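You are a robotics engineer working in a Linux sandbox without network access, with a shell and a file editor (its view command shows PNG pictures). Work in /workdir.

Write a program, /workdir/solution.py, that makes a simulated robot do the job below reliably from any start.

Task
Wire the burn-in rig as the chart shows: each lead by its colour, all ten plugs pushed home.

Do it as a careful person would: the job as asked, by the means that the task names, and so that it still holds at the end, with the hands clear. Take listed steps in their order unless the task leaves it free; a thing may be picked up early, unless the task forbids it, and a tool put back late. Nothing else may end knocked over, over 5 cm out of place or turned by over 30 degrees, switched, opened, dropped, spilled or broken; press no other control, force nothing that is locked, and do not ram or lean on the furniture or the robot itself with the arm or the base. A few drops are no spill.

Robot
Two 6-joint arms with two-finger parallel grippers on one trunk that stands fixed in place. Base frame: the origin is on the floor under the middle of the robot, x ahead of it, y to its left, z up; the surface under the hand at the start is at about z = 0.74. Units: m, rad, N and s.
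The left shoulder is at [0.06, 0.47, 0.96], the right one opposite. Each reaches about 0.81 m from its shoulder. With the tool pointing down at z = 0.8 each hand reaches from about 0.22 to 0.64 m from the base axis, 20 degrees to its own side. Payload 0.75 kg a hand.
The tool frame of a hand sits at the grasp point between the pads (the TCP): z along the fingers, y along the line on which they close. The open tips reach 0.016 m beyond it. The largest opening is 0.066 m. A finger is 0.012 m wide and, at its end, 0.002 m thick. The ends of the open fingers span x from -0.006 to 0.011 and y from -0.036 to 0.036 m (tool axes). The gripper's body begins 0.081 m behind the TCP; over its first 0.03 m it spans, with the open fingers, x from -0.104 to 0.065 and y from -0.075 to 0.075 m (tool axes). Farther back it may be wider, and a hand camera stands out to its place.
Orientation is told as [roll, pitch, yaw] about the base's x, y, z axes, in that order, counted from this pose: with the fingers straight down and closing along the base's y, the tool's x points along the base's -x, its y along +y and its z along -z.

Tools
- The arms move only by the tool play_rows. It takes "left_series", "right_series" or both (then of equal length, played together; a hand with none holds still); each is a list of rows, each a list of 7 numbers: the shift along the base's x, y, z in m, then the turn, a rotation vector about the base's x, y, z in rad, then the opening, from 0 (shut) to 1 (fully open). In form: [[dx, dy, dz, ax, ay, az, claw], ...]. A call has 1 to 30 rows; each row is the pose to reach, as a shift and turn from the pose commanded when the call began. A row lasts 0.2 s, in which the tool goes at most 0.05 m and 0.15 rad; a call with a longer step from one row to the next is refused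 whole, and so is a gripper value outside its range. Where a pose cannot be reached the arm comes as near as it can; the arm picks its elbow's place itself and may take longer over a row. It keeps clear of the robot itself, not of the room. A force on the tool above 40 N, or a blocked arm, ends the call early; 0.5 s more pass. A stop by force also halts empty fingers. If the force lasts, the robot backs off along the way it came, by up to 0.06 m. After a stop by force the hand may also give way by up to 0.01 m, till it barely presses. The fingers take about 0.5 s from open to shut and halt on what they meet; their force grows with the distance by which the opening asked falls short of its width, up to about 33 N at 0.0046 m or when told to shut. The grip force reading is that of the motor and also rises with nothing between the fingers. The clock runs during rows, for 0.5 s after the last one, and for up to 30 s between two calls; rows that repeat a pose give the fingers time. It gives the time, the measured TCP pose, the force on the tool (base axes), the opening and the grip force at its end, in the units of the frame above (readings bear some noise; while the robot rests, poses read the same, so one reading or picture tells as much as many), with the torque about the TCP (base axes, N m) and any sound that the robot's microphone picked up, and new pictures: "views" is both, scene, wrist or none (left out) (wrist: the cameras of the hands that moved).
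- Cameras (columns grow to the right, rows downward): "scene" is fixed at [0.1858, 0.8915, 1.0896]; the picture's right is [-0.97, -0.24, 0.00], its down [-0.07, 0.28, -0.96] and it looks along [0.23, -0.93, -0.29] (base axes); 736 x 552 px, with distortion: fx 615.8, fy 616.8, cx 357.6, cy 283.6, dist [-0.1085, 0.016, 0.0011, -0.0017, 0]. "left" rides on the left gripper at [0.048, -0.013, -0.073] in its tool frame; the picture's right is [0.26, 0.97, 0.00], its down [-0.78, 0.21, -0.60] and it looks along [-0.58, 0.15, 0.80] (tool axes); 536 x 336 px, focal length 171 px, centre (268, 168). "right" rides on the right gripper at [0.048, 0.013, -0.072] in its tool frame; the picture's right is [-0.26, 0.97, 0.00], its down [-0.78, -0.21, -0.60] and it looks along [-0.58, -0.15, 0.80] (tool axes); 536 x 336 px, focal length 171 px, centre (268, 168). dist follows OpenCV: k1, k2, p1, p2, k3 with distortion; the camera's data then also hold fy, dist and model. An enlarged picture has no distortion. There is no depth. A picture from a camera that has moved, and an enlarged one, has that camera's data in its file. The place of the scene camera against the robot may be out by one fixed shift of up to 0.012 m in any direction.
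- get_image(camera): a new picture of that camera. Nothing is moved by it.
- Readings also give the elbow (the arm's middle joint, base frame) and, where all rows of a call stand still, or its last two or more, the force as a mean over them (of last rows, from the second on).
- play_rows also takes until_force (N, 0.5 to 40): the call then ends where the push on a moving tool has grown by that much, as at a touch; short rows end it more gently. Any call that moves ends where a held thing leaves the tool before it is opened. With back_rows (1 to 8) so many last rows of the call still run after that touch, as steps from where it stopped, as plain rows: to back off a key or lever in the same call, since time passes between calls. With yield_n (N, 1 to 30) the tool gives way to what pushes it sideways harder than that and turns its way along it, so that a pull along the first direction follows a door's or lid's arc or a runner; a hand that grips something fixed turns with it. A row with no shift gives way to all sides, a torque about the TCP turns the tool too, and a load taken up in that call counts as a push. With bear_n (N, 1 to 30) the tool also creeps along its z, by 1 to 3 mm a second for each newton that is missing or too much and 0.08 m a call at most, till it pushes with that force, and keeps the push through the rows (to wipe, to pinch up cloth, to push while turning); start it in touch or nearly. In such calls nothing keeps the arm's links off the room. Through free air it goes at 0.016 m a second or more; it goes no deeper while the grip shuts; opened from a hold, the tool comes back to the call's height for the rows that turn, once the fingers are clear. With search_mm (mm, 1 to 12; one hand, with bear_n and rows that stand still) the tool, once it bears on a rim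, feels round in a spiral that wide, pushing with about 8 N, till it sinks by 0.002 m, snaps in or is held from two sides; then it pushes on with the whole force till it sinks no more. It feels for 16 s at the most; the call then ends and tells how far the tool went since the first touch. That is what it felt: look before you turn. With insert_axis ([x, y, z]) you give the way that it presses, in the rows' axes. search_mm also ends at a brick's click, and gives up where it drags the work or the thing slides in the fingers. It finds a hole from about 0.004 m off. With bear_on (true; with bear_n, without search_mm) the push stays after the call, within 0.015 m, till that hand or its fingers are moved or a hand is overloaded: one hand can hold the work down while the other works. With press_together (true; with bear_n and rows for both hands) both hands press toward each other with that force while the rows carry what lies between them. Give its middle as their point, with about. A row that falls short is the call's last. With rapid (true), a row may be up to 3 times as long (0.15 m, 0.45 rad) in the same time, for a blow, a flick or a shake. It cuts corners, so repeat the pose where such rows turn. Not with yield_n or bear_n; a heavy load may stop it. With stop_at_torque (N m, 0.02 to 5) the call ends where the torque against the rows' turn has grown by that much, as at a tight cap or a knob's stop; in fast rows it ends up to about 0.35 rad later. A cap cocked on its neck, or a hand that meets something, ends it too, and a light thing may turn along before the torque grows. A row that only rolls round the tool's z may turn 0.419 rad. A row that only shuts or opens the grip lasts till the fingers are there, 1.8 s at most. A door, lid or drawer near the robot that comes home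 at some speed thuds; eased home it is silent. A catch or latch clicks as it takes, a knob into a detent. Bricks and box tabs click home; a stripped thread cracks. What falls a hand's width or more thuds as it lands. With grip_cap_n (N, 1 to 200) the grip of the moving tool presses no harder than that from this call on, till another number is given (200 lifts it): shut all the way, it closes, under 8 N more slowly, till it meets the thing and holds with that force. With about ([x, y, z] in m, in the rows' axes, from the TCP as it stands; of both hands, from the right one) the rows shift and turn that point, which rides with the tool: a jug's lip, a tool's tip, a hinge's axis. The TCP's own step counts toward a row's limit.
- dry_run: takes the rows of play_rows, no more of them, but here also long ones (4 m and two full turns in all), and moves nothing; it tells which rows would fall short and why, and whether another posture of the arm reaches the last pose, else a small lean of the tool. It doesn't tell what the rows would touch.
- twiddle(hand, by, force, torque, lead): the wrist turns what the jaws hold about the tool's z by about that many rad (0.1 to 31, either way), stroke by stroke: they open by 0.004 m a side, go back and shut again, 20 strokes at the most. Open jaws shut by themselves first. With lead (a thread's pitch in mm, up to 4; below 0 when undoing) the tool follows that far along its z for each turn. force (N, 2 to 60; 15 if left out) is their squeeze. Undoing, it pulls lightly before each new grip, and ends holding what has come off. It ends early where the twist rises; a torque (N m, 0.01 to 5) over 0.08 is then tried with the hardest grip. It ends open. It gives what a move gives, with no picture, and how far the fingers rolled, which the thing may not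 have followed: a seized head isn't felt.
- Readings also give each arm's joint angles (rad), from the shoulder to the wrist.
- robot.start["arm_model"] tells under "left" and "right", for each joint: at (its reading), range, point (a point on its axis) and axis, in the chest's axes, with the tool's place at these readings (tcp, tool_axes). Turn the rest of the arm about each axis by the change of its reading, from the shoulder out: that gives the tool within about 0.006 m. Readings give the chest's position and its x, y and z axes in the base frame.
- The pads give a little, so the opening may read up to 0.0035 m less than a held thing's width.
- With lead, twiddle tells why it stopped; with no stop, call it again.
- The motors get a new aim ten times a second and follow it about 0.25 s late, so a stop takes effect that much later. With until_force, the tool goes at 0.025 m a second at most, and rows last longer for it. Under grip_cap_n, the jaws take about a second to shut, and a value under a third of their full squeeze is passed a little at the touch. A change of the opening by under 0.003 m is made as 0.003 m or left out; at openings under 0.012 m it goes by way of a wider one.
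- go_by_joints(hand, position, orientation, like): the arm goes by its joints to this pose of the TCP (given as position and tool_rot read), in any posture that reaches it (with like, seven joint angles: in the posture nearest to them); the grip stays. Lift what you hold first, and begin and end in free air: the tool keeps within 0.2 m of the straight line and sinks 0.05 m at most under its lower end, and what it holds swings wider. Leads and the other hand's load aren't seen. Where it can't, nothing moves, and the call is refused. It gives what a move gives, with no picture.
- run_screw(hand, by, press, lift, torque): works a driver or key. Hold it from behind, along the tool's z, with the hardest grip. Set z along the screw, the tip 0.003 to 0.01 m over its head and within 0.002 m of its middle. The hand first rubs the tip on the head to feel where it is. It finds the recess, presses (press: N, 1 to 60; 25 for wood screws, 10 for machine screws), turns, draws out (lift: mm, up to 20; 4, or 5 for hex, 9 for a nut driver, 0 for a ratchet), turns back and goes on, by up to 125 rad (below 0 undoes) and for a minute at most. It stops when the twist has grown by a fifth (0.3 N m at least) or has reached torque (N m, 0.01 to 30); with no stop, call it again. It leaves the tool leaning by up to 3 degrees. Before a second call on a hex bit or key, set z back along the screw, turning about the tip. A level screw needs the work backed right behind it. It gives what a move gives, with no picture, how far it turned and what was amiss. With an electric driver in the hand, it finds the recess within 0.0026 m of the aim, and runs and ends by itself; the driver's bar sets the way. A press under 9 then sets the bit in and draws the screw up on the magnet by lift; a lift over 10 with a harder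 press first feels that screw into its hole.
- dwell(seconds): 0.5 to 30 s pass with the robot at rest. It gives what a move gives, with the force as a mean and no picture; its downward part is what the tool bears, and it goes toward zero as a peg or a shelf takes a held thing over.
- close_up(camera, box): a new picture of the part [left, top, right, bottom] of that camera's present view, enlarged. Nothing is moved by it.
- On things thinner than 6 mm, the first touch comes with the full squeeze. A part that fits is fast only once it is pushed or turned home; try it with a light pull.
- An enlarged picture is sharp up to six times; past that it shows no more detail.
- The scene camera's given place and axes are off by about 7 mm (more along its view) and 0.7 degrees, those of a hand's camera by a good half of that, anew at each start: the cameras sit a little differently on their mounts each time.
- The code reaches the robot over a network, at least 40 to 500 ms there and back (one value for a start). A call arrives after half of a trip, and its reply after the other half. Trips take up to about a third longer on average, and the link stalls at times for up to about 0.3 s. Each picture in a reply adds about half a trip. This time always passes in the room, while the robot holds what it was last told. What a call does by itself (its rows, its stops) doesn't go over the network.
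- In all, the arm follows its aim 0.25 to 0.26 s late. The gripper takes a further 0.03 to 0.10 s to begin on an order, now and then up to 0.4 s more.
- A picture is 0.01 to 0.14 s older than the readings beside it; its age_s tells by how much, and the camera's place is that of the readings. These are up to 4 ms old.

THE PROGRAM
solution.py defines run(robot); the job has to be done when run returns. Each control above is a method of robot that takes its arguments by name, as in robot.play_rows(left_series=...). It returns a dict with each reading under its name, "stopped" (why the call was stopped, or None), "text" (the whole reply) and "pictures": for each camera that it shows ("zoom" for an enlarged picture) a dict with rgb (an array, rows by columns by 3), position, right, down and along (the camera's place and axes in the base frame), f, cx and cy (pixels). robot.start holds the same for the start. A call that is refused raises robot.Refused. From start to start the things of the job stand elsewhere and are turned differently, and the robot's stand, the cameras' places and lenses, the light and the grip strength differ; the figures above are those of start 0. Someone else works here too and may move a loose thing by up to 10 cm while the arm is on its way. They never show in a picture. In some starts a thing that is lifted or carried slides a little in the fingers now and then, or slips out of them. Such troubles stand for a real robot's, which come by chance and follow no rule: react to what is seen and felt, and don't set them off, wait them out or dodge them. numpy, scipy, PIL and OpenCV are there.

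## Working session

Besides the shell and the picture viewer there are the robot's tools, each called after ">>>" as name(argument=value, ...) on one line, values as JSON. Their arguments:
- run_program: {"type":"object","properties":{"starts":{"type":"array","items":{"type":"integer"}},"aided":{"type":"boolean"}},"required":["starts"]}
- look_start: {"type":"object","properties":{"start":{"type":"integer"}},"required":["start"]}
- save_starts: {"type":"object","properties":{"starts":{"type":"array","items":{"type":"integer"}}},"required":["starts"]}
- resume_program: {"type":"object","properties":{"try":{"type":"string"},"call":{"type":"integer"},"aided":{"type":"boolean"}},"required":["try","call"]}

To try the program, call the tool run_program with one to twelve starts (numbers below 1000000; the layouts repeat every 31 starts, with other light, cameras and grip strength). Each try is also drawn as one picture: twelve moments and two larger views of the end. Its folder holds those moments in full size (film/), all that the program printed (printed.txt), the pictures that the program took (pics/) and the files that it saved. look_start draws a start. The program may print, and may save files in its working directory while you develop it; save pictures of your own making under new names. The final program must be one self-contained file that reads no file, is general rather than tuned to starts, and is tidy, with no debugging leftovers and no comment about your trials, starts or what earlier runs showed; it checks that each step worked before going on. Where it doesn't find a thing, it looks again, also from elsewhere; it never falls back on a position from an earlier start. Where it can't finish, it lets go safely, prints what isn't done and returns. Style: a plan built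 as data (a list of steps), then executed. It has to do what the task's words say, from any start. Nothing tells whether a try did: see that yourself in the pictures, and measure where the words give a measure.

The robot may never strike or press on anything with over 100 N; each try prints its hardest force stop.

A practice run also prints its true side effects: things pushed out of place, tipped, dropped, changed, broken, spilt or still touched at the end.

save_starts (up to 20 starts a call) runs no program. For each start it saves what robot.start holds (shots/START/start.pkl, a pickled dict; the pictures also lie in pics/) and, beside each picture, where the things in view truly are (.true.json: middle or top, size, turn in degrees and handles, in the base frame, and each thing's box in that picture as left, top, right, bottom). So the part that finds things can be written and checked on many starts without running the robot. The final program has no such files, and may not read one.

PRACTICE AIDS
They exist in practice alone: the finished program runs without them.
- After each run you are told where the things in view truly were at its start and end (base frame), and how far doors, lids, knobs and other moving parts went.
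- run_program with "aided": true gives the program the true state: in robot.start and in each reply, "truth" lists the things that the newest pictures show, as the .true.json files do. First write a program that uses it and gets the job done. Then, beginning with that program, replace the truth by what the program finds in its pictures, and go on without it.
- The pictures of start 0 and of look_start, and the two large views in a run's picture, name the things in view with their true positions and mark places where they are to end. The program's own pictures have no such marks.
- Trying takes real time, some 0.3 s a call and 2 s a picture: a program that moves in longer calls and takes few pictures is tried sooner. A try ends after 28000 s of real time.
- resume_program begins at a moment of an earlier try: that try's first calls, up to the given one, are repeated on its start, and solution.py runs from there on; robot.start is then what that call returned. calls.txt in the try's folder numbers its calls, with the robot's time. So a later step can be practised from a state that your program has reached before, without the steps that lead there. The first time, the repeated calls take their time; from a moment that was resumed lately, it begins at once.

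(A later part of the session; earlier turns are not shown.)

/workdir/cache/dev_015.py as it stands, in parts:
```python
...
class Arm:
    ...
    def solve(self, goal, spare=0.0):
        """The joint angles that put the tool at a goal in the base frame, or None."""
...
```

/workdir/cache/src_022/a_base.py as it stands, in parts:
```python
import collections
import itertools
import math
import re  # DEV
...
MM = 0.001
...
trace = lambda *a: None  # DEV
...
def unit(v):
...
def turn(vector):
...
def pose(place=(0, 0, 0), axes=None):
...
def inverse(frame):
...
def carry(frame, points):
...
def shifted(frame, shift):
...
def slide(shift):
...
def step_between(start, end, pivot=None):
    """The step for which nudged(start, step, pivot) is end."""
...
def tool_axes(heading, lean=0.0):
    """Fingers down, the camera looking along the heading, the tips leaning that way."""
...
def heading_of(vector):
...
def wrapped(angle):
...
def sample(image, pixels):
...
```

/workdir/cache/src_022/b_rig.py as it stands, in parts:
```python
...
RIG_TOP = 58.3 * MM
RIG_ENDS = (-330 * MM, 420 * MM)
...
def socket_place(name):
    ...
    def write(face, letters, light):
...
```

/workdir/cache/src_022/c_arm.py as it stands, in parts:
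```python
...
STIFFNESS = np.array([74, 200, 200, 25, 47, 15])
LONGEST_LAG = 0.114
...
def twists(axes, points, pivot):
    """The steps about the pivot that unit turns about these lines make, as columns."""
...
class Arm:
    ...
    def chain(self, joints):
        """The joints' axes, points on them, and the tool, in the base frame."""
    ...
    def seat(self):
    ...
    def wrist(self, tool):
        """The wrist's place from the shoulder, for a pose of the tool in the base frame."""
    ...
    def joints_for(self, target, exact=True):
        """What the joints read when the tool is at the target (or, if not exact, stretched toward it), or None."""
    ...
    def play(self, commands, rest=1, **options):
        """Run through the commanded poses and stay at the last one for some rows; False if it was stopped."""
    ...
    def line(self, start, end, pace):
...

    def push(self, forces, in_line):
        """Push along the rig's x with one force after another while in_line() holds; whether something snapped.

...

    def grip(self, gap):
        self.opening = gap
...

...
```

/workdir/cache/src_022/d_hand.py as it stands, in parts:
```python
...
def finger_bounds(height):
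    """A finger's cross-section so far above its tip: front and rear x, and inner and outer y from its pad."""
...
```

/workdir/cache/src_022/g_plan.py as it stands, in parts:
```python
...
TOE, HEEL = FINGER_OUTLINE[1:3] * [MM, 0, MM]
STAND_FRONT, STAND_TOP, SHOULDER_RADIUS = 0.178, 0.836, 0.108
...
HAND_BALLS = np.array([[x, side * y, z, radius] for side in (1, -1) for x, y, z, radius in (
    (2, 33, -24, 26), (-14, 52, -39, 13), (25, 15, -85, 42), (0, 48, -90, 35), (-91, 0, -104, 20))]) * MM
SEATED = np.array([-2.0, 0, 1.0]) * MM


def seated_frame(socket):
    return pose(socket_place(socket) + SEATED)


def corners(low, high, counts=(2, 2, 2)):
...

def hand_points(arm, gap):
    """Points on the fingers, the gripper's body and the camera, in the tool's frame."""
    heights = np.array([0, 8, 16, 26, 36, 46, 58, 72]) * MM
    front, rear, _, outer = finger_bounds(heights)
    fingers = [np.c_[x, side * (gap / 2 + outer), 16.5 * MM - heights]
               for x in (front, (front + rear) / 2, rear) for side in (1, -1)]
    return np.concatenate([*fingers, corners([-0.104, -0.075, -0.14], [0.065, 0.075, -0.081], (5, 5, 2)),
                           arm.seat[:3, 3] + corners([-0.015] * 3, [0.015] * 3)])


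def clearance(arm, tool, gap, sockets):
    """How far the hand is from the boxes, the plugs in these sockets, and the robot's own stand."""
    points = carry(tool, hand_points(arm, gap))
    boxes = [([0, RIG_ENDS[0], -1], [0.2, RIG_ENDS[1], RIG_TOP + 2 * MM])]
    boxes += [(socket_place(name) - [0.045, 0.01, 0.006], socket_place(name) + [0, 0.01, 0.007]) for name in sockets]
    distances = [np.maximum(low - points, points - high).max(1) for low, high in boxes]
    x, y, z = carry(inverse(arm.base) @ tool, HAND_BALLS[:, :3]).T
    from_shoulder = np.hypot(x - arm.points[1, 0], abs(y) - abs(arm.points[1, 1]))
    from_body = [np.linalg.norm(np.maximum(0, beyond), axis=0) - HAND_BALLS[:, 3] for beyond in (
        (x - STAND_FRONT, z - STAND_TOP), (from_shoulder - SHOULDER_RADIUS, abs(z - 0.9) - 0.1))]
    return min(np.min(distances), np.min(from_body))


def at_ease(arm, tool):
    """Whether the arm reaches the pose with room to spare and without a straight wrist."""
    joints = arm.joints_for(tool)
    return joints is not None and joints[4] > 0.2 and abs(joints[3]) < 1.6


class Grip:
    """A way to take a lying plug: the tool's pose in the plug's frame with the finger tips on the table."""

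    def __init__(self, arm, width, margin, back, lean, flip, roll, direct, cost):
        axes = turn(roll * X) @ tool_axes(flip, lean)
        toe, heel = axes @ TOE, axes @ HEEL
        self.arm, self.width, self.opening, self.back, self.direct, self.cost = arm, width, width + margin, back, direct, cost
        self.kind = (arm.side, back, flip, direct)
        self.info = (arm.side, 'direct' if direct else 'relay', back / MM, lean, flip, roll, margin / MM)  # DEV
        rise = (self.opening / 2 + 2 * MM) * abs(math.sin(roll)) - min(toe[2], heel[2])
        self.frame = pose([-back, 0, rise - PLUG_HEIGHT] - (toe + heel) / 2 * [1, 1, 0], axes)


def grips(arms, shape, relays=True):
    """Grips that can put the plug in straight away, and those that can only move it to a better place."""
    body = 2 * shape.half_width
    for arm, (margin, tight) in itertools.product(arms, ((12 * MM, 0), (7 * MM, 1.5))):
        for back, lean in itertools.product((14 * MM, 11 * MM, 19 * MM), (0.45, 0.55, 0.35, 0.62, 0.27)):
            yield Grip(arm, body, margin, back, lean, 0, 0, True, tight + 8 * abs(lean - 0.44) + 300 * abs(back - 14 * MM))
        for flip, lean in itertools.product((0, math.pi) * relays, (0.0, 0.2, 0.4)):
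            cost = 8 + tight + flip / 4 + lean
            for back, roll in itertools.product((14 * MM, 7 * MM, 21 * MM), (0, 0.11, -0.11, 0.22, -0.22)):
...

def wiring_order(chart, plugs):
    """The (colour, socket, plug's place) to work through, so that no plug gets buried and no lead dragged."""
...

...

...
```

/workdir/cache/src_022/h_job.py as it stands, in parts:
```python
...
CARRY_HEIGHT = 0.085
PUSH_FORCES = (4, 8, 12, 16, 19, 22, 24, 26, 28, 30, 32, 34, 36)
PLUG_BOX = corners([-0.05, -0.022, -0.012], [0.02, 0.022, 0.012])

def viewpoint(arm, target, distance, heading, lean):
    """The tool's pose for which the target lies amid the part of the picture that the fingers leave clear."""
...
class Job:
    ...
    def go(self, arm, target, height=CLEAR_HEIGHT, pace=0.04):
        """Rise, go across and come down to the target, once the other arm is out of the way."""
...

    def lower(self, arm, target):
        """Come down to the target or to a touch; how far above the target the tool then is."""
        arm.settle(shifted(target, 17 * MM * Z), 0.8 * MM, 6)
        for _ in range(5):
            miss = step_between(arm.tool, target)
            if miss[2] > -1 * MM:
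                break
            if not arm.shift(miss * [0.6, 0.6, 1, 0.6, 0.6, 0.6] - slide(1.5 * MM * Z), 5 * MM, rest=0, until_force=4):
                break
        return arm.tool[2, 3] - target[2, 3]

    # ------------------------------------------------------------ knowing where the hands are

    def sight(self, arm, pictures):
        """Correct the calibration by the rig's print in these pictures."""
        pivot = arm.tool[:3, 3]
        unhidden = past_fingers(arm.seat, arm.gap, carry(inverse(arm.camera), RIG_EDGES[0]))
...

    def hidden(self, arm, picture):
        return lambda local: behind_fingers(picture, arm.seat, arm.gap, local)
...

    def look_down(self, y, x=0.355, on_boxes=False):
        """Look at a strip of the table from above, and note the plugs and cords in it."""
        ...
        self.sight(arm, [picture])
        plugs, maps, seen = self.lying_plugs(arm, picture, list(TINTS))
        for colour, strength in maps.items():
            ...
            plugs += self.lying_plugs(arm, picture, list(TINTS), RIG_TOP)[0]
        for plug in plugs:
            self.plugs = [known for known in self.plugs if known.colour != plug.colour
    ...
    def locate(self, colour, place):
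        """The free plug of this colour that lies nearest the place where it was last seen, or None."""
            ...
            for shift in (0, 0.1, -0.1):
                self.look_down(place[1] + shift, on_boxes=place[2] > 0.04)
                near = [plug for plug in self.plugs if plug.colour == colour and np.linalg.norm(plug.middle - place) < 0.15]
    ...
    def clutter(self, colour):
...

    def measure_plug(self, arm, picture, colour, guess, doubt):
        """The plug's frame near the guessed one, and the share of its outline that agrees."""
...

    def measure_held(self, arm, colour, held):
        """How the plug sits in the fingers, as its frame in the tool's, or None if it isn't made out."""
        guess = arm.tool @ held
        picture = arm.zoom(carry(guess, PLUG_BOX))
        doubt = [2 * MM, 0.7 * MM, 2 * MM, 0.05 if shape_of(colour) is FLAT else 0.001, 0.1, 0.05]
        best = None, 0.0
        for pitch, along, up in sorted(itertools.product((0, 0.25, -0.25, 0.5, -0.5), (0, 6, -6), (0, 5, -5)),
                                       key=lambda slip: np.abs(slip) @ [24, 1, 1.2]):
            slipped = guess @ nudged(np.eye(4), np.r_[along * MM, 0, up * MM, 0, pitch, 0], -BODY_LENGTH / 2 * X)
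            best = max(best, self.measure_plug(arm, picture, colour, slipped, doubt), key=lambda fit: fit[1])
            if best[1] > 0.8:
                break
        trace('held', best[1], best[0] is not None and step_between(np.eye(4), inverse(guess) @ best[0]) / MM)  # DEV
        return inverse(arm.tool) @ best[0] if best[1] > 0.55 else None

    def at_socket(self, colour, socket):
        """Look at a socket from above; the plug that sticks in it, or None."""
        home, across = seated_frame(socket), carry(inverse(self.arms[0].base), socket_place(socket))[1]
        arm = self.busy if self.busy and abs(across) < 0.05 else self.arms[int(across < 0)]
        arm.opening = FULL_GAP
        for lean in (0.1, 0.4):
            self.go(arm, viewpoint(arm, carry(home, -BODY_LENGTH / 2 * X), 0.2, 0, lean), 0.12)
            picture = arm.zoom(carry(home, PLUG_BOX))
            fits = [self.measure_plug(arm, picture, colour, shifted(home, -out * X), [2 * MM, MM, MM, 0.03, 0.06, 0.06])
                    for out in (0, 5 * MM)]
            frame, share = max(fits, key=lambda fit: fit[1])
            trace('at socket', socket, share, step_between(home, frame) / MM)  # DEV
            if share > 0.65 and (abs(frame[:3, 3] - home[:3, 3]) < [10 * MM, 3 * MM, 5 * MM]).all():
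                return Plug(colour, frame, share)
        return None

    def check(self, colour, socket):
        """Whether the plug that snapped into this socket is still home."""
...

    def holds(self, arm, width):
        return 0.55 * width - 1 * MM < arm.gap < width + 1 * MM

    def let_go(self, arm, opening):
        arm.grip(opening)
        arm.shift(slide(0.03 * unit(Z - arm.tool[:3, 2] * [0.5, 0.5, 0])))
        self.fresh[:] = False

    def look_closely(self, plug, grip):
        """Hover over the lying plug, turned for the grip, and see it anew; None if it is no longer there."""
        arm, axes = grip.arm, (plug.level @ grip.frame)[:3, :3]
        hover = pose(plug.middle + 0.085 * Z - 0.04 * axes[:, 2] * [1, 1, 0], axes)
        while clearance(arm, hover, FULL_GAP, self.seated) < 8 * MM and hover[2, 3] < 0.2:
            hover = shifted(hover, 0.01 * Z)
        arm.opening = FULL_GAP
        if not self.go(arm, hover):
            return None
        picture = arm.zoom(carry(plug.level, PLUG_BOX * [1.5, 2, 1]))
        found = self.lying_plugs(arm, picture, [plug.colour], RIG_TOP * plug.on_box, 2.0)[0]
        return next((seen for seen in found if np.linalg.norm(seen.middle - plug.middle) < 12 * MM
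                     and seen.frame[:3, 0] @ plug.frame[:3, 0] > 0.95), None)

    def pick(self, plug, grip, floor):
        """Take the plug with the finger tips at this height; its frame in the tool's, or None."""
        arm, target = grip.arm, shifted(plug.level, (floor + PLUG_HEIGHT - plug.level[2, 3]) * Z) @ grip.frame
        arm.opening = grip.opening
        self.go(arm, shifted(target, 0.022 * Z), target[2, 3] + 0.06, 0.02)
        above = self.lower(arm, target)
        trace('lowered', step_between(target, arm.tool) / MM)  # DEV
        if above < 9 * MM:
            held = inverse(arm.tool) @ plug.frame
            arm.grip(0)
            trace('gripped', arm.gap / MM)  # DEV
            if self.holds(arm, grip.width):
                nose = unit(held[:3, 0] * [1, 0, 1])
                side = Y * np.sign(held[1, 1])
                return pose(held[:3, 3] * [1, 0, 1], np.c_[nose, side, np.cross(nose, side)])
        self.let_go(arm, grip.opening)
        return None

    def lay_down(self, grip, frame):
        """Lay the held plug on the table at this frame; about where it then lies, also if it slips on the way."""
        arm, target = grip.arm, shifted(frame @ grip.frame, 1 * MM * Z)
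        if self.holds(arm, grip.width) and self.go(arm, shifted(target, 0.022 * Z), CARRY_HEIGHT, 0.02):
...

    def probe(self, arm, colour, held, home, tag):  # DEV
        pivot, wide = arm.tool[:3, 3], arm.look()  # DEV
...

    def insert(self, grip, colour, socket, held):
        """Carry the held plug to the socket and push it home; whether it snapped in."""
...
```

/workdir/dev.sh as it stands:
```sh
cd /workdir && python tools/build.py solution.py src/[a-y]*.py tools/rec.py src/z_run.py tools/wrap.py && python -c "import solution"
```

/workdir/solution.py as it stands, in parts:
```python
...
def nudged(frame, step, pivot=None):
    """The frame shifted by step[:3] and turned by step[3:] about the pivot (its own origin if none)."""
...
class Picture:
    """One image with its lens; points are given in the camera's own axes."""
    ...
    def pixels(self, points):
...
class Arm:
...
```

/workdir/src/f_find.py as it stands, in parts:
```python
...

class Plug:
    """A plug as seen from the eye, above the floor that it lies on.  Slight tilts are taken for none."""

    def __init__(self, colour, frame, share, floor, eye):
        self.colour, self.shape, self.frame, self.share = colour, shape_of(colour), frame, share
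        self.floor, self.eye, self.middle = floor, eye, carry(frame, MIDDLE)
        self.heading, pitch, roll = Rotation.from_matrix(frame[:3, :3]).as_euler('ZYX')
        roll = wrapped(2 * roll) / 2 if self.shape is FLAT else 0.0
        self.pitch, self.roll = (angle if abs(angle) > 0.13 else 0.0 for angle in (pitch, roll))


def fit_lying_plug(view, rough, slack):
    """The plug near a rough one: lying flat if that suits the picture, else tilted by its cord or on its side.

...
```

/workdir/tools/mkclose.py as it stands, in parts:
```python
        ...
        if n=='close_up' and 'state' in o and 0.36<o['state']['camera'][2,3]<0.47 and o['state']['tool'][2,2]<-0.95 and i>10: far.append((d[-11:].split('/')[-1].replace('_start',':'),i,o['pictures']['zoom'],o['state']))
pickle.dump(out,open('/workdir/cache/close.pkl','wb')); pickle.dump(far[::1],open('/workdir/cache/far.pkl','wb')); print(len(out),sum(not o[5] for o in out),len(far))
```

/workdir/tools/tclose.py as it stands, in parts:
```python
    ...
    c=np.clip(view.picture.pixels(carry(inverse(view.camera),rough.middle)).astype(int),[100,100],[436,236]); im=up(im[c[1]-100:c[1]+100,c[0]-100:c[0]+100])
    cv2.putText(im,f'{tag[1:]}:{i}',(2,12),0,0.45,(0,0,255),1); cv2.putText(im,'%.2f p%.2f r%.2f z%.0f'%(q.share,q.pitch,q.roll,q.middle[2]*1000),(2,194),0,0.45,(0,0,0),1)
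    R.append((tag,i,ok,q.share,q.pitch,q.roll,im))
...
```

View /workdir/v/t2.png

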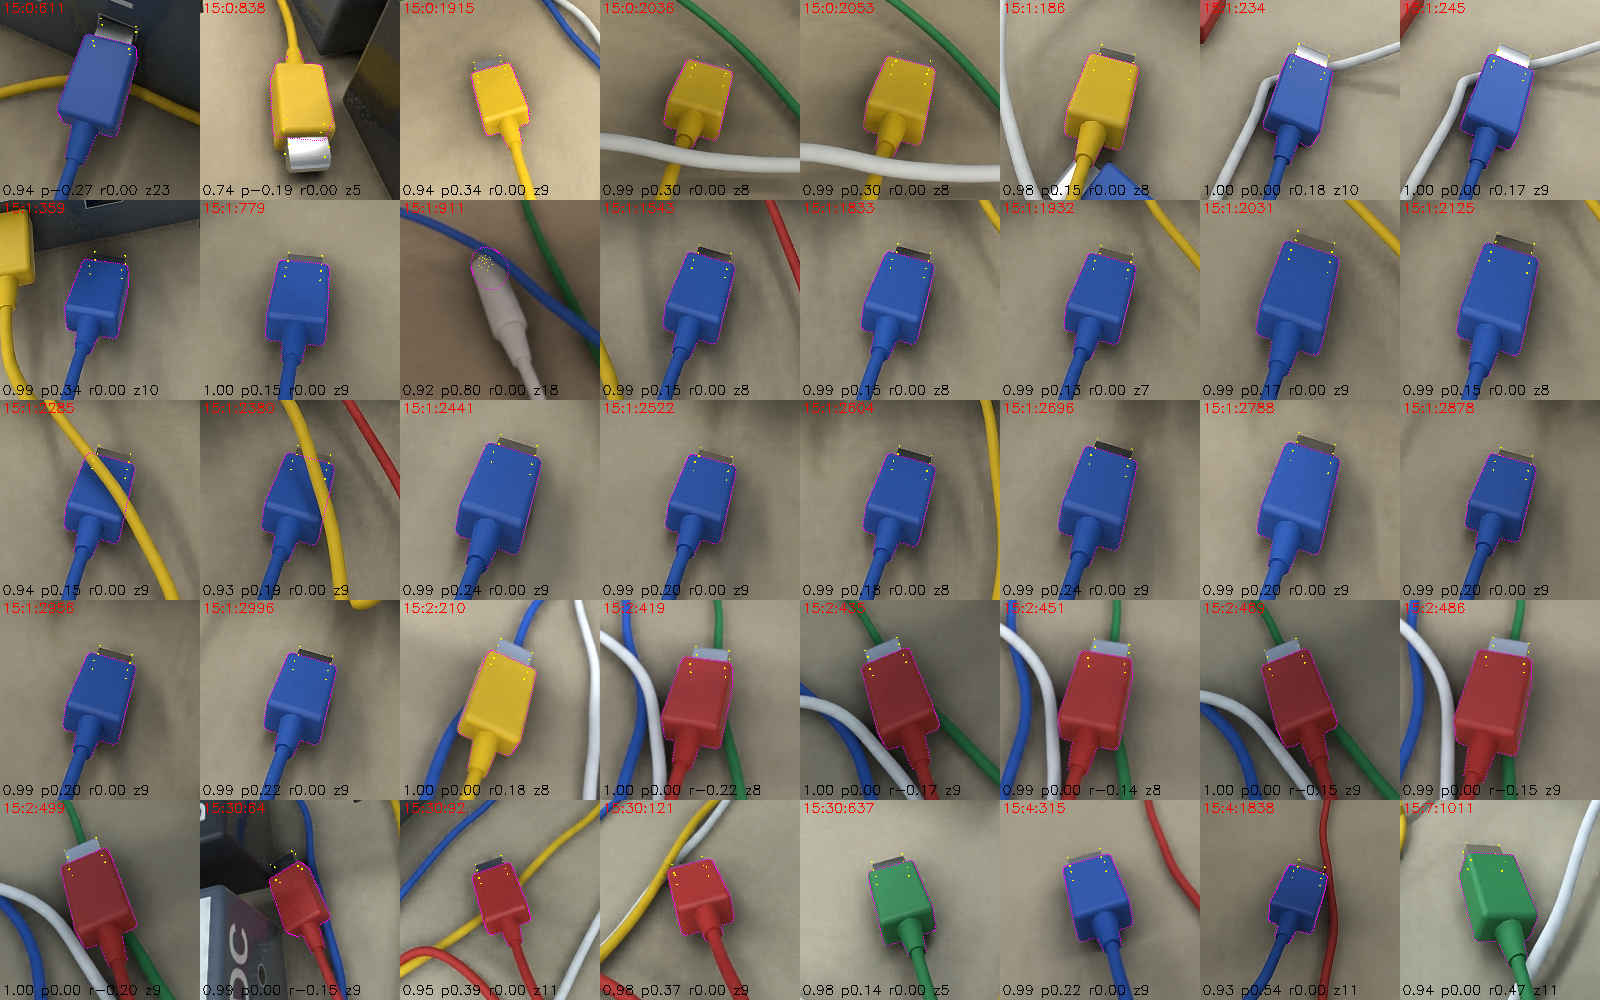

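```bash
cd /workdir && python - <<'EOF'
import re
p='src/c_arm.py'; t=open(p).read()
a=t.index("    def push(self, forces, in_line):"); b=t.index("    def grip(self, gap):")
t=t[:a]+'''    def push(self, pushes, in_line):
        """Push along the rig's x with one (force, rocking turn) after another while in_line() holds; whether it snapped.

        A plain shift of the command would press mostly sideways, as the arm is far stiffer along itself than across.
        So each joint is strained by its share of the force, which is eased where the first joint would lag too far.
        """
        ahead, across = self.base[0, :3], -self.sign * self.base[1, :3]
        start, command, joints = self.read, self.command, self.joints
        axes, points, tool = self.chain(joints)
        slopes = twists(axes, points, tool[:3, 3])
        trim, advance, snapped = np.zeros(6), np.zeros(3), False
        for force, rock in pushes:
            rock = rock @ self.base[:3, :3]
            motion = np.linalg.solve(slopes, np.r_[advance + np.cross(16 * MM * ahead, rock), rock])
            for ease in np.arange(0, 30, 0.5):
                wanted = (force - 0.6 * ease) * ahead + (2 + 0.4 * ease) * across
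                strain = (slide(wanted) + trim) @ slopes / STIFFNESS
                goal = self.chain(joints + motion + strain)[2] @ inverse(tool) @ command
                if abs(heading_of(self.wrist(goal)) - heading_of(self.wrist(self.read))) < LONGEST_LAG:
                    break
            going = self.play(self.line(self.command, goal, 0.012), rest=3)
            moved, snapped = step_between(start, self.read), self.heard_snap
            trace('push', force, ease, moved / MM, self.force, trim, self.gap / MM, self.reply.get('heard'), str(self.reply['stopped'])[26:70])  # DEV
            if not going:
                return snapped
            advance = ahead * (moved[:3] @ ahead)
            trim += np.r_[0.3 * (wanted + self.force), 4 * (rock - moved[3:])]
            if snapped or not in_line():
                break
        self.play(self.line(self.command, shifted(command, advance), 0.015))
        return snapped or self.heard_snap

'''+t[b:]
open(p,'w').write(t)

p='src/f_find.py'; t=open(p).read()
a=t.index("class Plug:"); b=t.index("def fit_lying_plug")
t=t[:a]+'''class Plug:
    """A plug as seen from the eye, above the floor that it lies on.  Slight tilts are taken for none."""

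    def __init__(self, colour, frame, share=1.0, floor=0.0, eye=None):
        self.colour, self.shape, self.share = colour, shape_of(colour), share
        self.floor, self.eye, self.middle = floor, eye, carry(frame, MIDDLE)
        self.heading, pitch, roll = Rotation.from_matrix(frame[:3, :3]).as_euler('ZYX')
        roll = wrapped(2 * roll) / 2 if self.shape is FLAT else 0.0
        self.pitch, self.roll = (angle if abs(angle) > 0.1 else 0.0 for angle in (pitch, roll))
        self.frame = plug_frame(self.middle, attitude(self.heading, self.pitch, self.roll))


'''+t[b:]
open(p,'w').write(t)

p='src/g_plan.py'; t=open(p).read()
a=t.index("def clearance("); b=t.index("def wiring_order")
t=t[:a]+'''def clearance(arm, tool, gap, sockets):
    """How far the hand is from the table, the boxes, the plugs in these sockets, and the robot's own stand."""
    fingers, body = hand_points(arm, gap)
    points = carry(tool, np.r_[fingers, body])
    boxes = [([0, RIG_ENDS[0], -1], [0.2, RIG_ENDS[1], RIG_TOP + 2 * MM])]
    boxes += [(socket_place(name) - [0.045, 0.01, 0.006], socket_place(name) + [0, 0.01, 0.007]) for name in sockets]
    distances = [np.maximum(low - points, points - high).max(1) for low, high in boxes]
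    x, y, z = carry(inverse(arm.base) @ tool, HAND_BALLS[:, :3]).T
    from_shoulder = np.hypot(x - arm.points[1, 0], abs(y) - abs(arm.points[1, 1]))
    from_body = [np.linalg.norm(np.maximum(0, beyond), axis=0) - HAND_BALLS[:, 3] for beyond in (
        (x - STAND_FRONT, z - STAND_TOP), (from_shoulder - SHOULDER_RADIUS, abs(z - 0.9) - 0.1))]
    return min(np.min(distances), np.min(from_body), points[len(fingers):, 2].min() - 5 * MM)


def at_ease(arm, tool, bend=0.25):
    """Whether the arm reaches the pose with its wrist bent by at least so much."""
    joints = arm.joints_for(tool)
    return joints is not None and joints[4] > bend and abs(joints[3]) < 1.6


def turns_short(arm, start, end):
    """Whether the joints' ranges let the hand turn the short way round between two poses that it reaches."""
    change = arm.joints_for(end, exact=False) - arm.joints_for(start, exact=False)
    return abs(arm.axes[0, 2] * change[0] + arm.sign * change[5]) < math.pi + 0.2


def upward(tool):
    """The steepest way up between the fingers."""
    return unit(Z - tool[:3, 1] * tool[2, 1])


def tips_above(tool, gap, floor):
    """The pose, drawn up as far as keeps the finger tips from lying much beyond the floor."""
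    tips = carry(tool, [tip + side * (gap / 2 + 2 * MM) * Y for tip in (TOE, HEEL) for side in (1, -1)])
    lowest = floor + 3 * MM if floor else -3 * MM
    return shifted(tool, upward(tool) * max(0, lowest - tips[:, 2].min()) / upward(tool)[2])


class Grip:
    """A way to take a plug so far behind its front: the hand leaning along it, perhaps reversed, and rolled about it."""

    def __init__(self, arm, plug, width, margin, back, lean, flip, roll, direct, cost):
        self.arm, self.width, self.opening, self.roll, self.direct = arm, width, width + margin, roll, direct
        self.kind, self.posture = (arm.side, back, flip, direct), (arm.side, flip)
        self.info = (arm.side, 'direct' if direct else 'relay', back / MM, lean, flip, roll, margin / MM)  # DEV
        axes = tool_axes(flip, lean)
        toe, heel = axes @ TOE, axes @ HEEL
        deepest = plug.frame @ pose(axes=turn(roll * X)) @ pose(
            [-back, 0, -DEEPEST - min(toe[2], heel[2])] - (toe + heel) / 2 * [1, 1, 0], axes)
        self.tool = tips_above(deepest, self.opening, plug.floor)
        self.frame = inverse(plug.frame) @ self.tool
        self.depth = DEEPEST - np.linalg.norm(self.tool[:3, 3] - deepest[:3, 3])
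        self.cost = cost + 500 * max(0, 5 * MM - self.depth)

    def laying(self, frame):
        """The tool's pose for laying the plug down at this frame, as flat as the hand can be rolled."""
        unrolled = pose(axes=turn((np.clip(self.roll, -STEEPEST, STEEPEST) - self.roll) * X))
        return tips_above(frame @ unrolled @ self.frame, self.opening, 0)


def direct_grips(arms, plug):
    """The grips that can put the plug in straight away."""
    for arm, (margin, tight), back, lean in itertools.product(
            arms if abs(plug.roll) < STEEPEST else (), MARGINS, (14 * MM, 11 * MM, 19 * MM), (0.45, 0.55, 0.35, 0.62, 0.27)):
        yield Grip(arm, plug, 2 * plug.shape.half_width, margin, back, lean, 0, 0, True,
                   tight + 8 * abs(lean - 0.44) + 300 * abs(back - 14 * MM))


def moving_grips(arms, plug):
    """The grips, on the body's sides or faces or on the sleeve, that can only move the plug to a better place."""
    shape, edge_on = plug.shape, -math.copysign(math.pi / 2, plug.roll)
    holds = [(2 * half, back, base + slant, 10 * abs(slant) + 100 * abs(back - 14 * MM))
             for half, base in ((shape.half_width, 0), (shape.half_height, edge_on))
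             for back in (14 * MM, 7 * MM, 21 * MM) for slant in (0, 0.11, -0.11, 0.2, -0.2)]
    holds += [(6 * MM, back, tilt - plug.roll, 100 * back)
              for back in (37 * MM, 50 * MM) for tilt in (0, 0.25, -0.25, 0.45, -0.45, 0.6, -0.6, 0.74, -0.74)]
    for arm, (margin, tight), flip, lean, (width, back, roll, cost) in itertools.product(
            arms, MARGINS, (0, math.pi), (0.0, 0.2, 0.4), holds):
        if abs(plug.roll + roll) < STEEPEST:
            yield Grip(arm, plug, width, margin, back, lean + plug.pitch * math.cos(flip) / 2, flip, roll, False,
                       8 + cost + tight + flip / 4 + lean + 3 * abs(plug.roll + roll))


def crowding(clutter, grip):
    """How much of other leads lies where the fingers come down and close, from 0 to 1."""
    half = grip.opening / 2 + 3 * MM
    points = np.mgrid[-3 * MM:12 * MM:MM, -half:half:MM, TOE[2]:1].reshape(3, -1).T
    return min(1.0, float(sample(clutter, cells(carry(grip.tool, points))[None]).sum()) / 30)


def can_insert(arm, frame, gap, socket, taken, room=2.5 * MM, bend=0.25):
    """Whether a hand whose pose in the plug's frame is this one can push it into the socket."""
    tool = seated_frame(socket) @ frame
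    return (clearance(arm, tool, gap, taken) > room
            and at_ease(arm, shifted(tool, 5 * MM * X), bend) and at_ease(arm, shifted(tool, -45 * MM * X), bend))


class Errand:
    """One plug's way to its socket: chooses grips and places, and remembers those that have been tried."""

    def __init__(self, arms, colour, socket, taken):
        self.arms, self.colour, self.socket, self.taken = arms, colour, socket, taken
        self.failed_grips, self.failed_arms, self.tried_places = [], [], []

    def penalty(self, grip):
        return 4 * self.failed_grips.count(grip.kind) + 2.5 * grip.direct * self.failed_arms.count(grip.arm)

    def inserts(self, grip):
        return can_insert(grip.arm, grip.frame, grip.width + 8 * MM, self.socket, self.taken)

    def leads_home(self, grip, tool):
        return turns_short(grip.arm, tool, seated_frame(self.socket) @ grip.frame)

    def best_grip(self, choices, clutter, posture=None):
        """The cheapest of the grips that can be made, with a preference for this posture; or None."""
        rated = []
        for grip in choices:
            room = clearance(grip.arm, grip.tool, grip.opening, self.taken)
            if room > -1 * MM and grip.depth > -1.5 * MM:
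                rated.append((grip.cost + self.penalty(grip) + 12 * crowding(clutter, grip)
                              + 1500 * max(0, 5 * MM - room) - 2 * (grip.posture == posture), grip))
        for cost, grip in sorted(rated, key=lambda pair: pair[0]):
            if at_ease(grip.arm, grip.tool, 0.2) and (not grip.direct or self.inserts(grip) and self.leads_home(grip, grip.tool)):
                trace('grip', grip.info, cost, grip.depth / MM)  # DEV
                return grip
        return None

    def best_place(self, plug, grip, clutter, anchor, tether):
        """A clear place where this grip can lay the plug and from which it can go into the socket, or None.

        It lies no farther than the tether from the anchor, the lead's other end.  Places are preferred that still do
        when the cord draws the plug back and round toward its root, the part of it that stays where it is.
        """
        flat = Plug(self.colour, plug_frame(PLUG_HEIGHT * Z, np.eye(3)))
        direct = [choice for choice in direct_grips(self.arms, flat) if choice.cost < 1.6 and self.inserts(choice)]
        root = plug.middle - 0.2 * attitude(plug.heading)[:, 0]

        @functools.cache
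        def next_cost(x, y, heading):
            frame = plug_frame([x, y, PLUG_HEIGHT], attitude(heading))
            return next((self.penalty(choice) for choice in sorted(direct, key=self.penalty)
                         if clearance(choice.arm, frame @ choice.frame, choice.opening, self.taken) > 8 * MM
                         and at_ease(choice.arm, frame @ choice.frame) and self.leads_home(choice, frame @ choice.frame)), 12)

        def rough_cost(middle, heading):
            move, chord = np.linalg.norm(middle - plug.middle), np.linalg.norm(middle - root)
            return (60 * float(sample(crowd, cells(middle)[None, None])[0, 0]) + 10 * move + 30 * (move < 0.035)
                    + 100 * max(0, np.linalg.norm(middle - anchor) - tether) + 15 * max(0, 0.19 - chord)
                    + 4 * abs(middle[1] - socket_place(self.socket)[1]) + 0.6 * abs(heading)
                    + 0.8 * abs(wrapped(heading - heading_of(middle - root)))
                    + sum(4 * (np.linalg.norm(middle - place) < 0.06) for place in self.tried_places)
                    + sum(4 * (middle[0] > -0.13 and abs(middle[1] - socket_place(name)[1]) < 0.03) for name in self.taken))

        crowd, best = cv2.blur(clutter, (31, 31)) + cv2.blur(clutter, (61, 61)), (math.inf, None)
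        places = itertools.product(np.mgrid[-0.24:-0.055:0.015, -0.45:0.55:0.015, PLUG_HEIGHT:1].reshape(3, -1).T,
                                   np.radians([0, 45, -45, 90, -90]))
        for cost, middle, heading in sorted(((rough_cost(*place), *place) for place in places), key=lambda entry: entry[0])[:2000]:
            frame = plug_frame(middle, attitude(heading))
            tool = grip.laying(frame)
            if cost >= best[0]:
                break
            if (clearance(grip.arm, tool, grip.opening, self.taken) > 10 * MM and at_ease(grip.arm, tool, 0.2)
                    and turns_short(grip.arm, grip.tool, tool)):
                sprung = middle + unit(plug.middle - middle) * min(0.04, np.linalg.norm(plug.middle - middle) / 2)
                swung = heading + np.clip(wrapped(heading_of(middle - root) - heading), -0.9, 0.9)
                cost += sum(weight * next_cost(*np.round(place[:2] / 0.015) * 0.015, round(way / 0.2) * 0.2)
                            for weight, place, way in ((0.5, middle, heading), (0.3, middle, swung), (0.2, sprung, swung)))
                best = min(best, (cost, frame), key=lambda entry: entry[0])
        trace('place', best[0], best[1] is not None and (carry(best[1], MIDDLE) / MM, math.degrees(heading_of(best[1][:3, 0]))))  # DEV
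        return best[1]


'''+t[b:]
t=t.replace('''SEATED = np.array([-2.0, 0, 1.0]) * MM
''','''SEATED = np.array([-2.0, 0, 1.0]) * MM
# How far the finger tips reach past a plug's axis at the most, and how far the hand is rolled at the most.
DEEPEST, STEEPEST = 8.5 * MM, 0.75
# How much wider than a plug the fingers open, and what each choice costs.
MARGINS = ((12 * MM, 0), (7 * MM, 1.5))
''')
a=t.index("def hand_points("); b=t.index("def clearance(")
t=t[:a]+'''def hand_points(arm, gap):
    """Points on the fingers, and on the gripper's body and the camera, in the tool's frame."""
    heights = np.array([0, 8, 16, 26, 36, 46, 58, 72]) * MM
    front, rear, _, outer = finger_bounds(heights)
    fingers = [np.c_[x, side * (gap / 2 + outer), 16.5 * MM - heights]
               for x in (front, (front + rear) / 2, rear) for side in (1, -1)]
    return np.concatenate(fingers), np.r_[GRIPPER_BODY, arm.seat[:3, 3] + CAMERA_BODY]


'''+t[b:]
t=t.replace('''def hand_points(''','''GRIPPER_BODY = corners([-0.104, -0.075, -0.14], [0.065, 0.075, -0.081], (5, 5, 2))
CAMERA_BODY = corners([-0.015] * 3, [0.015] * 3)


def hand_points(''')
open(p,'w').write(t)
p='src/a_base.py'; t=open(p).read()
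t=t.replace("import collections\n","import collections\nimport functools\n")
open(p,'w').write(t)
EOF
cat tools/rd.py tools/pics.py tools/relay.py
```

```text
import sys,pickle,glob,os; sys.path[:0]=['/workdir/src','/workdir/tools']
import cv2,numpy as np
from mont import mont
np.set_printoptions(precision=2, suppress=True, linewidth=200)
def rundir(r): return r if os.path.isdir(str(r)) else ("/workdir/runs/%03d_start%s"%(int(r.split(":")[0]),r.split(":")[1]) if ":" in str(r) else glob.glob(f"/workdir/runs/{int(r):03d}_*")[0])
def load(r,decode=True):
    L=pickle.load(open(rundir(r)+'/log.pkl','rb'))
    if decode:
      for n,k,o in L:
        for v in (o.get('pictures') or {}).values(): v['rgb']=cv2.imdecode(v['rgb'],1)
    return L
class Fake:
    def __init__(s,start): s.start=start
def bgr(p,scale=1):
    im=np.clip(p.rgb[...,::-1],0,255).astype(np.uint8).copy()
    return im if scale==1 else cv2.resize(im,None,fx=scale,fy=scale,interpolation=cv2.INTER_CUBIC)
def dots(im,px,col=(0,0,255),scale=1,r=0):
    for u in np.asarray(px).reshape(-1,2):
        if np.abs(u).max()<5000: cv2.circle(im,tuple(int(v) for v in (u+.5)*scale),r,col,-1)
    return im
def up(im): return cv2.rotate(im,cv2.ROTATE_180)
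def shots(L,Arm,Picture):
    """stations: dict(tag, side, reply, pics)"""
    out=[];tag=None;last=L[0][2]
    for n,k,o in L[1:]:
        if n=='note': tag=k; continue
        if 'left_position' in o: last=o
        for c,v in (o.get('pictures') or {}).items():
            if c=='scene': continue
            side=k.get('camera',c)
            if out and out[-1]['side']==side and out[-1]['mv'] is mv: out[-1]['pics'].append(Picture(v))
            else: out.append(dict(tag=tag,side=side,reply=last,pics=[Picture(v)],mv=mv))
        if n not in('get_image','close_up'): mv=o
    return out
def arms_at(L,i):
    from c_arm import Arm
    st=dict(L[0][2]); st['pictures']={k:dict(v,rgb=cv2.imdecode(v['rgb'],1) if v['rgb'].ndim<3 else v['rgb']) for k,v in st['pictures'].items()}
    A=[Arm(Fake(st),s) for s in ('left','right')]
    for n,k,o in L[:i+1]:
        if 'state' in o:
            for a in A: a.base=o['state']['base']
    return A
# usage: pics.py run:start:idx,idx ...
from rd import *
ims=[]
for arg in sys.argv[1:]:
    r,s,idx=arg.split(':'); L=load(f'{r}:{s}',False); T=open(rundir(f'{r}:{s}')+'/trace.txt').read().split('\n')
    for i in map(int,idx.split(',')):
        for v in (L[i][2].get('pictures') or {}).values():
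            im=up(cv2.imdecode(v['rgb'],1)[...,::-1].copy()); im=cv2.resize(im,(402,252),interpolation=cv2.INTER_AREA); cv2.putText(im,f'{s}:{i}',(4,20),0,0.6,(0,0,255),2); ims.append(im)
        for l in T:
            if f'#{i} ' in l and any(w in l for w in ('spot','GRIP','TRY','held')): print(s,l[:130])
n=min(4,len(ims)); ims+=[np.zeros_like(ims[0])]*(-len(ims)%n)
cv2.imwrite('/workdir/v/t.png',np.vstack([np.hstack(ims[i:i+n]) for i in range(0,len(ims),n)]))
import sys,glob,re,numpy as np
np.set_printoptions(precision=0,suppress=True)
out=[]
for d in sorted(sum([glob.glob('/workdir/runs/%03d_*'%int(r)) for r in sys.argv[1:]],[])):
    pend=None; laid=False
    for l in open(d+'/trace.txt'):
        w=l.split()[2:]
        if w[0]=='TRY': job=' '.join(w[1:])
        if w[0]=='laid': laid=float(w[1])>1
        if w[0] in('GRIP',):
            m=re.findall(r'\[([^\]]*)\] (-?[\d.]+)',l); p=[np.r_[np.array(a.split(),float)[:2],float(b)] for a,b in m]
            if pend and laid and pend[0]==job: out.append((d[-11:],job,*pend[1:],p[0],'direct' in l))
            pend=(job,p[0],p[1],float(l.split('(')[1].split()[2])) if len(p)>1 else None; laid=False
wr=lambda a:(a+180)%360-180
E=[]
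for d,job,a,b,back,c,ok in out:
    root=a[:2]-200*np.array([np.cos(np.radians(a[2])),np.sin(np.radians(a[2]))]); v=b[:2]-root; h=np.degrees(np.arctan2(v[1],v[0]))
    E.append((wr(b[2]-a[2]),wr(h-a[2]),np.linalg.norm(v)-200,wr(c[2]-a[2]),np.linalg.norm(c[:2]-b[:2])))
    print(d[-11:].replace('_start',':').ljust(7),job[:1],a,'move',b[:2]-a[:2],'turn %4.0f chord %4.0f stretch %4.0f -> turn %4.0f moved %3.0f'%E[-1],int(back),'ok' if ok else '')
E=np.array(E); K=(abs(E[:,0])<150)&(E[:,4]<120); np.set_printoptions(precision=2)
c=np.linalg.lstsq(E[K,:2],E[K,3],rcond=None)[0]; print(c,np.median(abs(E[K,:2]@c-E[K,3])),np.median(abs(E[K,0]-E[K,3])))
```

```bash
cd /workdir && python - <<'EOF'
p='src/h_job.py'; t=open(p).read()
def rep(a,b,new):
    global t
    i=t.index(a); j=t.index(b,i) if b else len(t)
    t=t[:i]+new+t[j:]
rep("PUSH_FORCES =","PLUG_BOX",'''# A plug that jams in its socket comes free when it is rocked, so all but the first pushes rock it a little.
ROCKS = 0.05 * np.array([Y, -Y, X, -X, Z, -Z])
PUSHES = [*zip((4, 8, 12, 15), np.zeros((4, 3))), *zip(np.linspace(16, 33, 18), itertools.cycle(ROCKS))]
''')
rep("    def lower(self","    # ------------------------------------------------------------ knowing",'''    def lower(self, arm, target):
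        """Come down between the fingers to the target or to a touch; how far above the target the tool then is."""
        up = upward(target)
        arm.settle(shifted(target, 17 * MM * up), 0.8 * MM, 6)
        for _ in range(6):
            miss = step_between(arm.tool, target)
            above = -miss[:3] @ up
            if above < 1 * MM:
                break
            depth, force = (above - 4 * MM, 12) if above > 9 * MM else (above + 1.5 * MM, 4)
            free = arm.shift(0.6 * (miss + slide(above * up)) - slide(depth * up), 5 * MM, rest=0, until_force=force)
            if not free and (arm.tool - target)[:3, 3] @ up > above - 1 * MM:
                break
        return (arm.tool - target)[:3, 3] @ up

''')
rep("    def hidden(self","    def look_down",'''    def free_plugs(self, view, floor):
        """The plugs in a view that lie on this floor, leaving out those that are home."""
        eye = view.camera[:3, 3]
        return [plug for plug in find_plugs(view, list(TINTS), floor) if not any(
            np.linalg.norm(np.cross(socket_place(socket) + MIDDLE - eye, unit(plug.middle - eye))) < 0.012
            for socket, colour in self.seated.items() if colour == plug.colour)]

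''')
rep("        plugs, maps, seen = self.lying_plugs","        for plug in plugs:",'''        view = View(arm, picture)
        maps, seen = table_maps(view)
        for colour, strength in maps.items():
            self.cords[colour][seen] = strength[seen] > 0.6
        self.fresh |= seen
        plugs = self.free_plugs(view, 0.0) + (self.free_plugs(view, RIG_TOP) if on_boxes else [])
''')
t=t.replace("on_boxes=place[2] > 0.04","on_boxes=place[2] > 0.05")
rep("    def measure_plug","    def check(",'''    def measure_held(self, arm, colour, held):
        """How the plug sits in the fingers, as its frame in the tool's, or None if it isn't made out."""
        guess = arm.tool @ held
        view = View(arm, arm.zoom(carry(guess, PLUG_BOX)))
        doubt = np.diag(np.square([2 * MM, 0.7 * MM, 2 * MM, 0.05 if shape_of(colour) is FLAT else 0.001, 0.1, 0.05]))
        best = None, 0.0
        for pitch, along, up in sorted(itertools.product((0, 0.25, -0.25, 0.5, -0.5), (0, 6, -6), (0, 5, -5)),
                                       key=lambda slip: np.abs(slip) @ [24, 1, 1.2]):
            slipped = guess @ nudged(np.eye(4), np.r_[along * MM, 0, up * MM, 0, pitch, 0], MIDDLE)
            best = max(best, view.fit_plug(colour, slipped, doubt), key=lambda fit: fit[1])
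            if best[1] > 0.8:
                break
        trace('held', best[1], best[0] is not None and step_between(np.eye(4), inverse(guess) @ best[0]) / MM)  # DEV
        return inverse(arm.tool) @ best[0] if best[1] > 0.55 else None

    def at_socket(self, colour, socket):
        """Look at a socket from above; the plug that sticks in it, or None."""
        home, across = seated_frame(socket), carry(inverse(self.arms[0].base), socket_place(socket))[1]
        arm = self.busy if self.busy and abs(across) < 0.05 else self.arms[int(across < 0)]
        arm.opening = FULL_GAP
        doubt = np.diag(np.square([2 * MM, MM, MM, 0.03, 0.06, 0.06]))
        for lean in (0.1, 0.4):
            self.go(arm, viewpoint(arm, carry(home, MIDDLE), 0.2, 0, lean), 0.12)
            view = View(arm, arm.zoom(carry(home, PLUG_BOX)))
            frame, share = max((view.fit_plug(colour, shifted(home, -out * X), doubt) for out in (0, 5 * MM)),
                               key=lambda fit: fit[1])
            trace('at socket', socket, share, step_between(home, frame) / MM)  # DEV
            if share > 0.65 and (abs(frame[:3, 3] - home[:3, 3]) < [10 * MM, 3 * MM, 5 * MM]).all():
                return Plug(colour, frame, share)
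        return None

''')
rep("    def let_go","    def probe",'''    def let_go(self, arm, opening):
        arm.grip(opening)
        arm.shift(slide(0.03 * unit(upward(arm.tool) - arm.tool[:3, 2])))
        self.fresh[:] = False

    def look_closely(self, plug, grip):
        """Hover over the lying plug, turned for the grip, and see it anew; None if it is no longer there."""
        arm, axes = grip.arm, grip.tool[:3, :3]
        hover = pose(plug.middle + 0.085 * Z - 0.05 * axes[:, 2] * [1, 1, 0], axes)
        while clearance(arm, hover, FULL_GAP, self.seated) < 8 * MM and hover[2, 3] < 0.2:
            hover = shifted(hover, 0.01 * Z)
        arm.opening = FULL_GAP
        if not self.go(arm, hover):
            return None
        seen = fit_lying_plug(View(arm, arm.zoom(carry(plug.frame, PLUG_BOX * [1.5, 2, 1]))), plug, (4, 2))
        trace('close', seen.share, (seen.middle - plug.middle) / MM, seen.middle[2] / MM, seen.heading - plug.heading, seen.pitch, seen.roll)  # DEV
        return seen if seen.share > 0.72 else None

    def pick(self, grip):
        """Take the plug with this grip; whether it is held."""
        arm = grip.arm
        arm.opening = grip.opening
        self.go(arm, shifted(grip.tool, 0.022 * upward(grip.tool)), grip.tool[2, 3] + 0.06, 0.02)
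        above = self.lower(arm, grip.tool)
        trace('lowered', step_between(grip.tool, arm.tool) / MM)  # DEV
        if above < max(3 * MM, grip.depth + 1 * MM):
            grip.frame = grip.frame @ inverse(grip.tool) @ arm.tool
            arm.grip(0)
            trace('gripped', arm.gap / MM)  # DEV
            if self.holds(arm, grip):
                return True
        self.let_go(arm, grip.opening)
        return False

    def lay_down(self, grip, frame):
        """Lay the held plug on the table at this frame; about where it then lies, also if it slips on the way."""
        arm, target = grip.arm, shifted(grip.laying(frame), 2 * MM * Z)
        if self.holds(arm, grip) and self.go(arm, shifted(target, 0.022 * upward(target)), CARRY_HEIGHT, 0.02):
            self.lower(arm, target)
        trace('laid', arm.gap / MM, step_between(target, arm.tool) / MM)  # DEV
        place = carry(arm.tool @ inverse(grip.frame), MIDDLE) * [1, 1, 0]
        self.let_go(arm, grip.opening)
        return place

''')
rep("    def holds(","    def let_go",'''    def holds(self, arm, grip):
        return 0.55 * grip.width - 1 * MM < arm.gap < grip.width + (1 if grip.direct else 2.5) * MM

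''')
rep("    def insert(",None,'''    def insert(self, grip, colour, socket):
        """Carry the held plug to the socket and push it home; whether it snapped in."""
        arm, home, nose = grip.arm, seated_frame(socket), shape_of(colour).nose_length
        held = inverse(grip.frame)
        ahead = unit(held[:3, 0] * [1, 0, 1])
        held = pose(held[:3, 3] * [1, 0, 1], np.c_[ahead, Y, np.cross(ahead, Y)])

        def before(distance, height=0.0):
            return shifted(home @ inverse(held), [-distance, 0, height])

        if not self.go(arm, before(0.045, 0.012), CARRY_HEIGHT, 0.025):
            return False
        for _ in range(3):
            for distance in (0.03, 0.018):
                self.sight(arm, [arm.look()])
                held = self.measure_held(arm, colour, held) if self.holds(arm, grip) else None
                if held is None:
                    return False
                grip.frame = inverse(held)
                if not can_insert(arm, grip.frame, grip.width + 4 * MM, socket, self.seated, -1 * MM, 0.08):
                    trace('cannot', clearance(arm, home @ grip.frame, grip.width + 4 * MM, self.seated) / MM, arm.joints_for(home @ grip.frame))  # DEV
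                    return False
                arm.settle(before(distance), 1.5 * MM)
            for distance in nose + np.array([6, 4, 2.5, 1.5, 0.5, -0.5, -1.5, -2.5, -3.5]) * MM:
                arm.shift(0.9 * step_between(arm.tool, before(distance)))
                trace('near', distance / MM, step_between(home, arm.tool @ held) / MM, arm.force)  # DEV
            entered = arm.tool[:3, 3]
            if arm.push(PUSHES, lambda: self.holds(arm, grip)
                        and (abs(arm.tool[:3, 3] - entered) < [14 * MM, 4 * MM, 4 * MM]).all()):
                trace('snap', step_between(home, arm.tool @ held) / MM)  # DEV
                return True
            trace('no snap', step_between(home, arm.tool @ held) / MM)  # DEV
            self.probe(arm, colour, held, home, 'out')  # DEV
            arm.shift(slide(-0.03 * X), 0.01)
        return False

    def place_for(self, errand, plug, grip, looks):
        """Where to lay a plug that can't go straight into its socket, with so many fresh looks at the place."""
        ends = [socket_place(name) for name, colour in self.seated.items() if colour == plug.colour]
        ends += [other.middle for other in self.plugs
                 if other.colour == plug.colour and np.linalg.norm(other.middle - plug.middle) > 0.02]
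        anchor = ends[0] if ends else plug.middle
        tether = max(0.3, np.linalg.norm(plug.middle - anchor), np.linalg.norm(socket_place(errand.socket) - anchor) + 0.06)
        for left in range(looks, -1, -1):
            frame = errand.best_place(plug, grip, self.clutter(plug.colour), anchor, tether)
            if frame is None or not left or sample(np.uint8(self.fresh), cells(carry(frame, PLUG_BOX))[None]).all():
                return frame
            self.look_down(frame[1, 3])

    def choose_grip(self, errand, plug):
        """A grip on a lying plug, made out from close by with the hand turned for it, and the plug; or None."""
        posture = None
        for _ in range(4):
            grip = errand.best_grip([*direct_grips(self.arms, plug), *moving_grips(self.arms, plug)],
                                    self.clutter(plug.colour), posture)
            if grip is None or grip.posture == posture:
                return grip, plug
            if not grip.direct:
                self.place_for(errand, plug, grip, 2 * (posture is None))
            posture, seen = grip.posture, self.look_closely(plug, grip)
            if seen is None:
                trace('NOT PICKED', False)  # DEV
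                errand.failed_grips.append(grip.kind)
                break
            plug = seen
        return None, plug

    def plug_in(self, colour, socket, place):
        """Bring the plug of this colour that was last seen at the place into the socket; whether it is home."""
        errand = Errand(self.arms, colour, socket, self.seated)
        for _ in range(10):
            trace('TRY', colour, socket)  # DEV
            near = place is not None and np.linalg.norm((place - socket_place(socket) - MIDDLE)[:2]) < 0.02
            sticking = self.at_socket(colour, socket) if near else None
            plug = sticking or self.locate(colour, place)
            if plug is None:
                return False
            grip, plug = ((errand.best_grip(direct_grips(self.arms, plug), np.zeros(MAP_SIZE)), plug) if sticking
                          else self.choose_grip(errand, plug))
            place = plug.middle
            if grip is None:
                trace('NO GRIP', plug.middle / MM, math.degrees(plug.heading), plug.pitch, plug.roll)  # DEV
                continue
            trace('GRIP', plug.middle / MM, math.degrees(plug.heading), plug.pitch, plug.roll, grip.info)  # DEV
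            spot = None if grip.direct else self.place_for(errand, plug, grip, 0)
            if not (grip.direct or spot is not None) or not self.pick(grip):
                trace('NOT PICKED', True)  # DEV
                errand.failed_grips.append(grip.kind)
                continue
            if sticking:
                grip.arm.shift(slide(-0.03 * X), 0.01)
            if grip.direct and self.insert(grip, colour, socket):
                self.let_go(grip.arm, grip.width + 8 * MM)
                self.seated[socket] = colour
                trace('SEATED', socket)  # DEV
                return True
            if grip.direct:
                trace('INSERT FAILED', grip.arm.gap / MM)  # DEV
                errand.failed_arms.append(grip.arm)
                plug, grip.tool = Plug(colour, grip.arm.tool @ inverse(grip.frame)), grip.arm.tool
                spot = self.place_for(errand, plug, grip, 0) if self.holds(grip.arm, grip) else None
            place = self.lay_down(grip, plug_frame(place * [1, 1, 0] + PLUG_HEIGHT * Z, attitude(plug.heading)) if spot is None else spot)
            errand.tried_places.append(place)
            errand.failed_grips.clear()
        return False
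''')
open(p,'w').write(t)
EOF
sh dev.sh && python -m pyflakes solution.py 2>/dev/null | head; cat > tools/tfar.py <<'EOF'
from rd import *
from f_find import *
import time,types
D=pickle.load(open('/workdir/cache/far.pkl','rb')); print(len(D)); t=time.time(); R=[]
for tag,i,v,st in D[::int(sys.argv[1])]:
    view=View(types.SimpleNamespace(**st),Picture(dict(v,rgb=cv2.imdecode(v['rgb'],1))))
    for q in find_plugs(view,list(TINTS)):
        im=bgr(view.picture); px=plug_lines(view.picture,inverse(q.frame)@view.camera,q.shape)[1]
        c=np.clip(view.picture.pixels(carry(inverse(view.camera),q.middle)).astype(int),[40,40],[496,296]); o=c-40
        im=cv2.resize(im[c[1]-40:c[1]+40,c[0]-40:c[0]+40],None,fx=2,fy=2,interpolation=cv2.INTER_CUBIC); dots(im,px-o,(255,0,255),2)
        cv2.putText(im,f'{tag[1:]}:{i}',(2,12),0,0.4,(0,0,255),1); cv2.putText(im,'%s %.2f p%.1f r%.1f'%(q.colour[0],q.share,q.pitch,q.roll),(2,154),0,0.4,(0,0,0),1)
        R.append((q.share,q.pitch,q.roll,im))
print(time.time()-t,len(R),np.histogram([r[0] for r in R],np.arange(0,1.11,0.1))[0],sum(bool(r[1] or r[2]) for r in R))
ims=[r[-1] for r in sorted(R,key=lambda r:r[0]-0.2*bool(r[1] or r[2]))][:50]; ims+=[ims[0]*0]*(-len(ims)%10); cv2.imwrite('/workdir/v/t.png',np.vstack([np.hstack(ims[i:i+10]) for i in range(0,len(ims),10)]))
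EOF
cd tools && python tfar.py 10
```

```text
2278
112.82972073554993 363 [  0   0   0   0   0   6   5  15  96 222  19] 195
```

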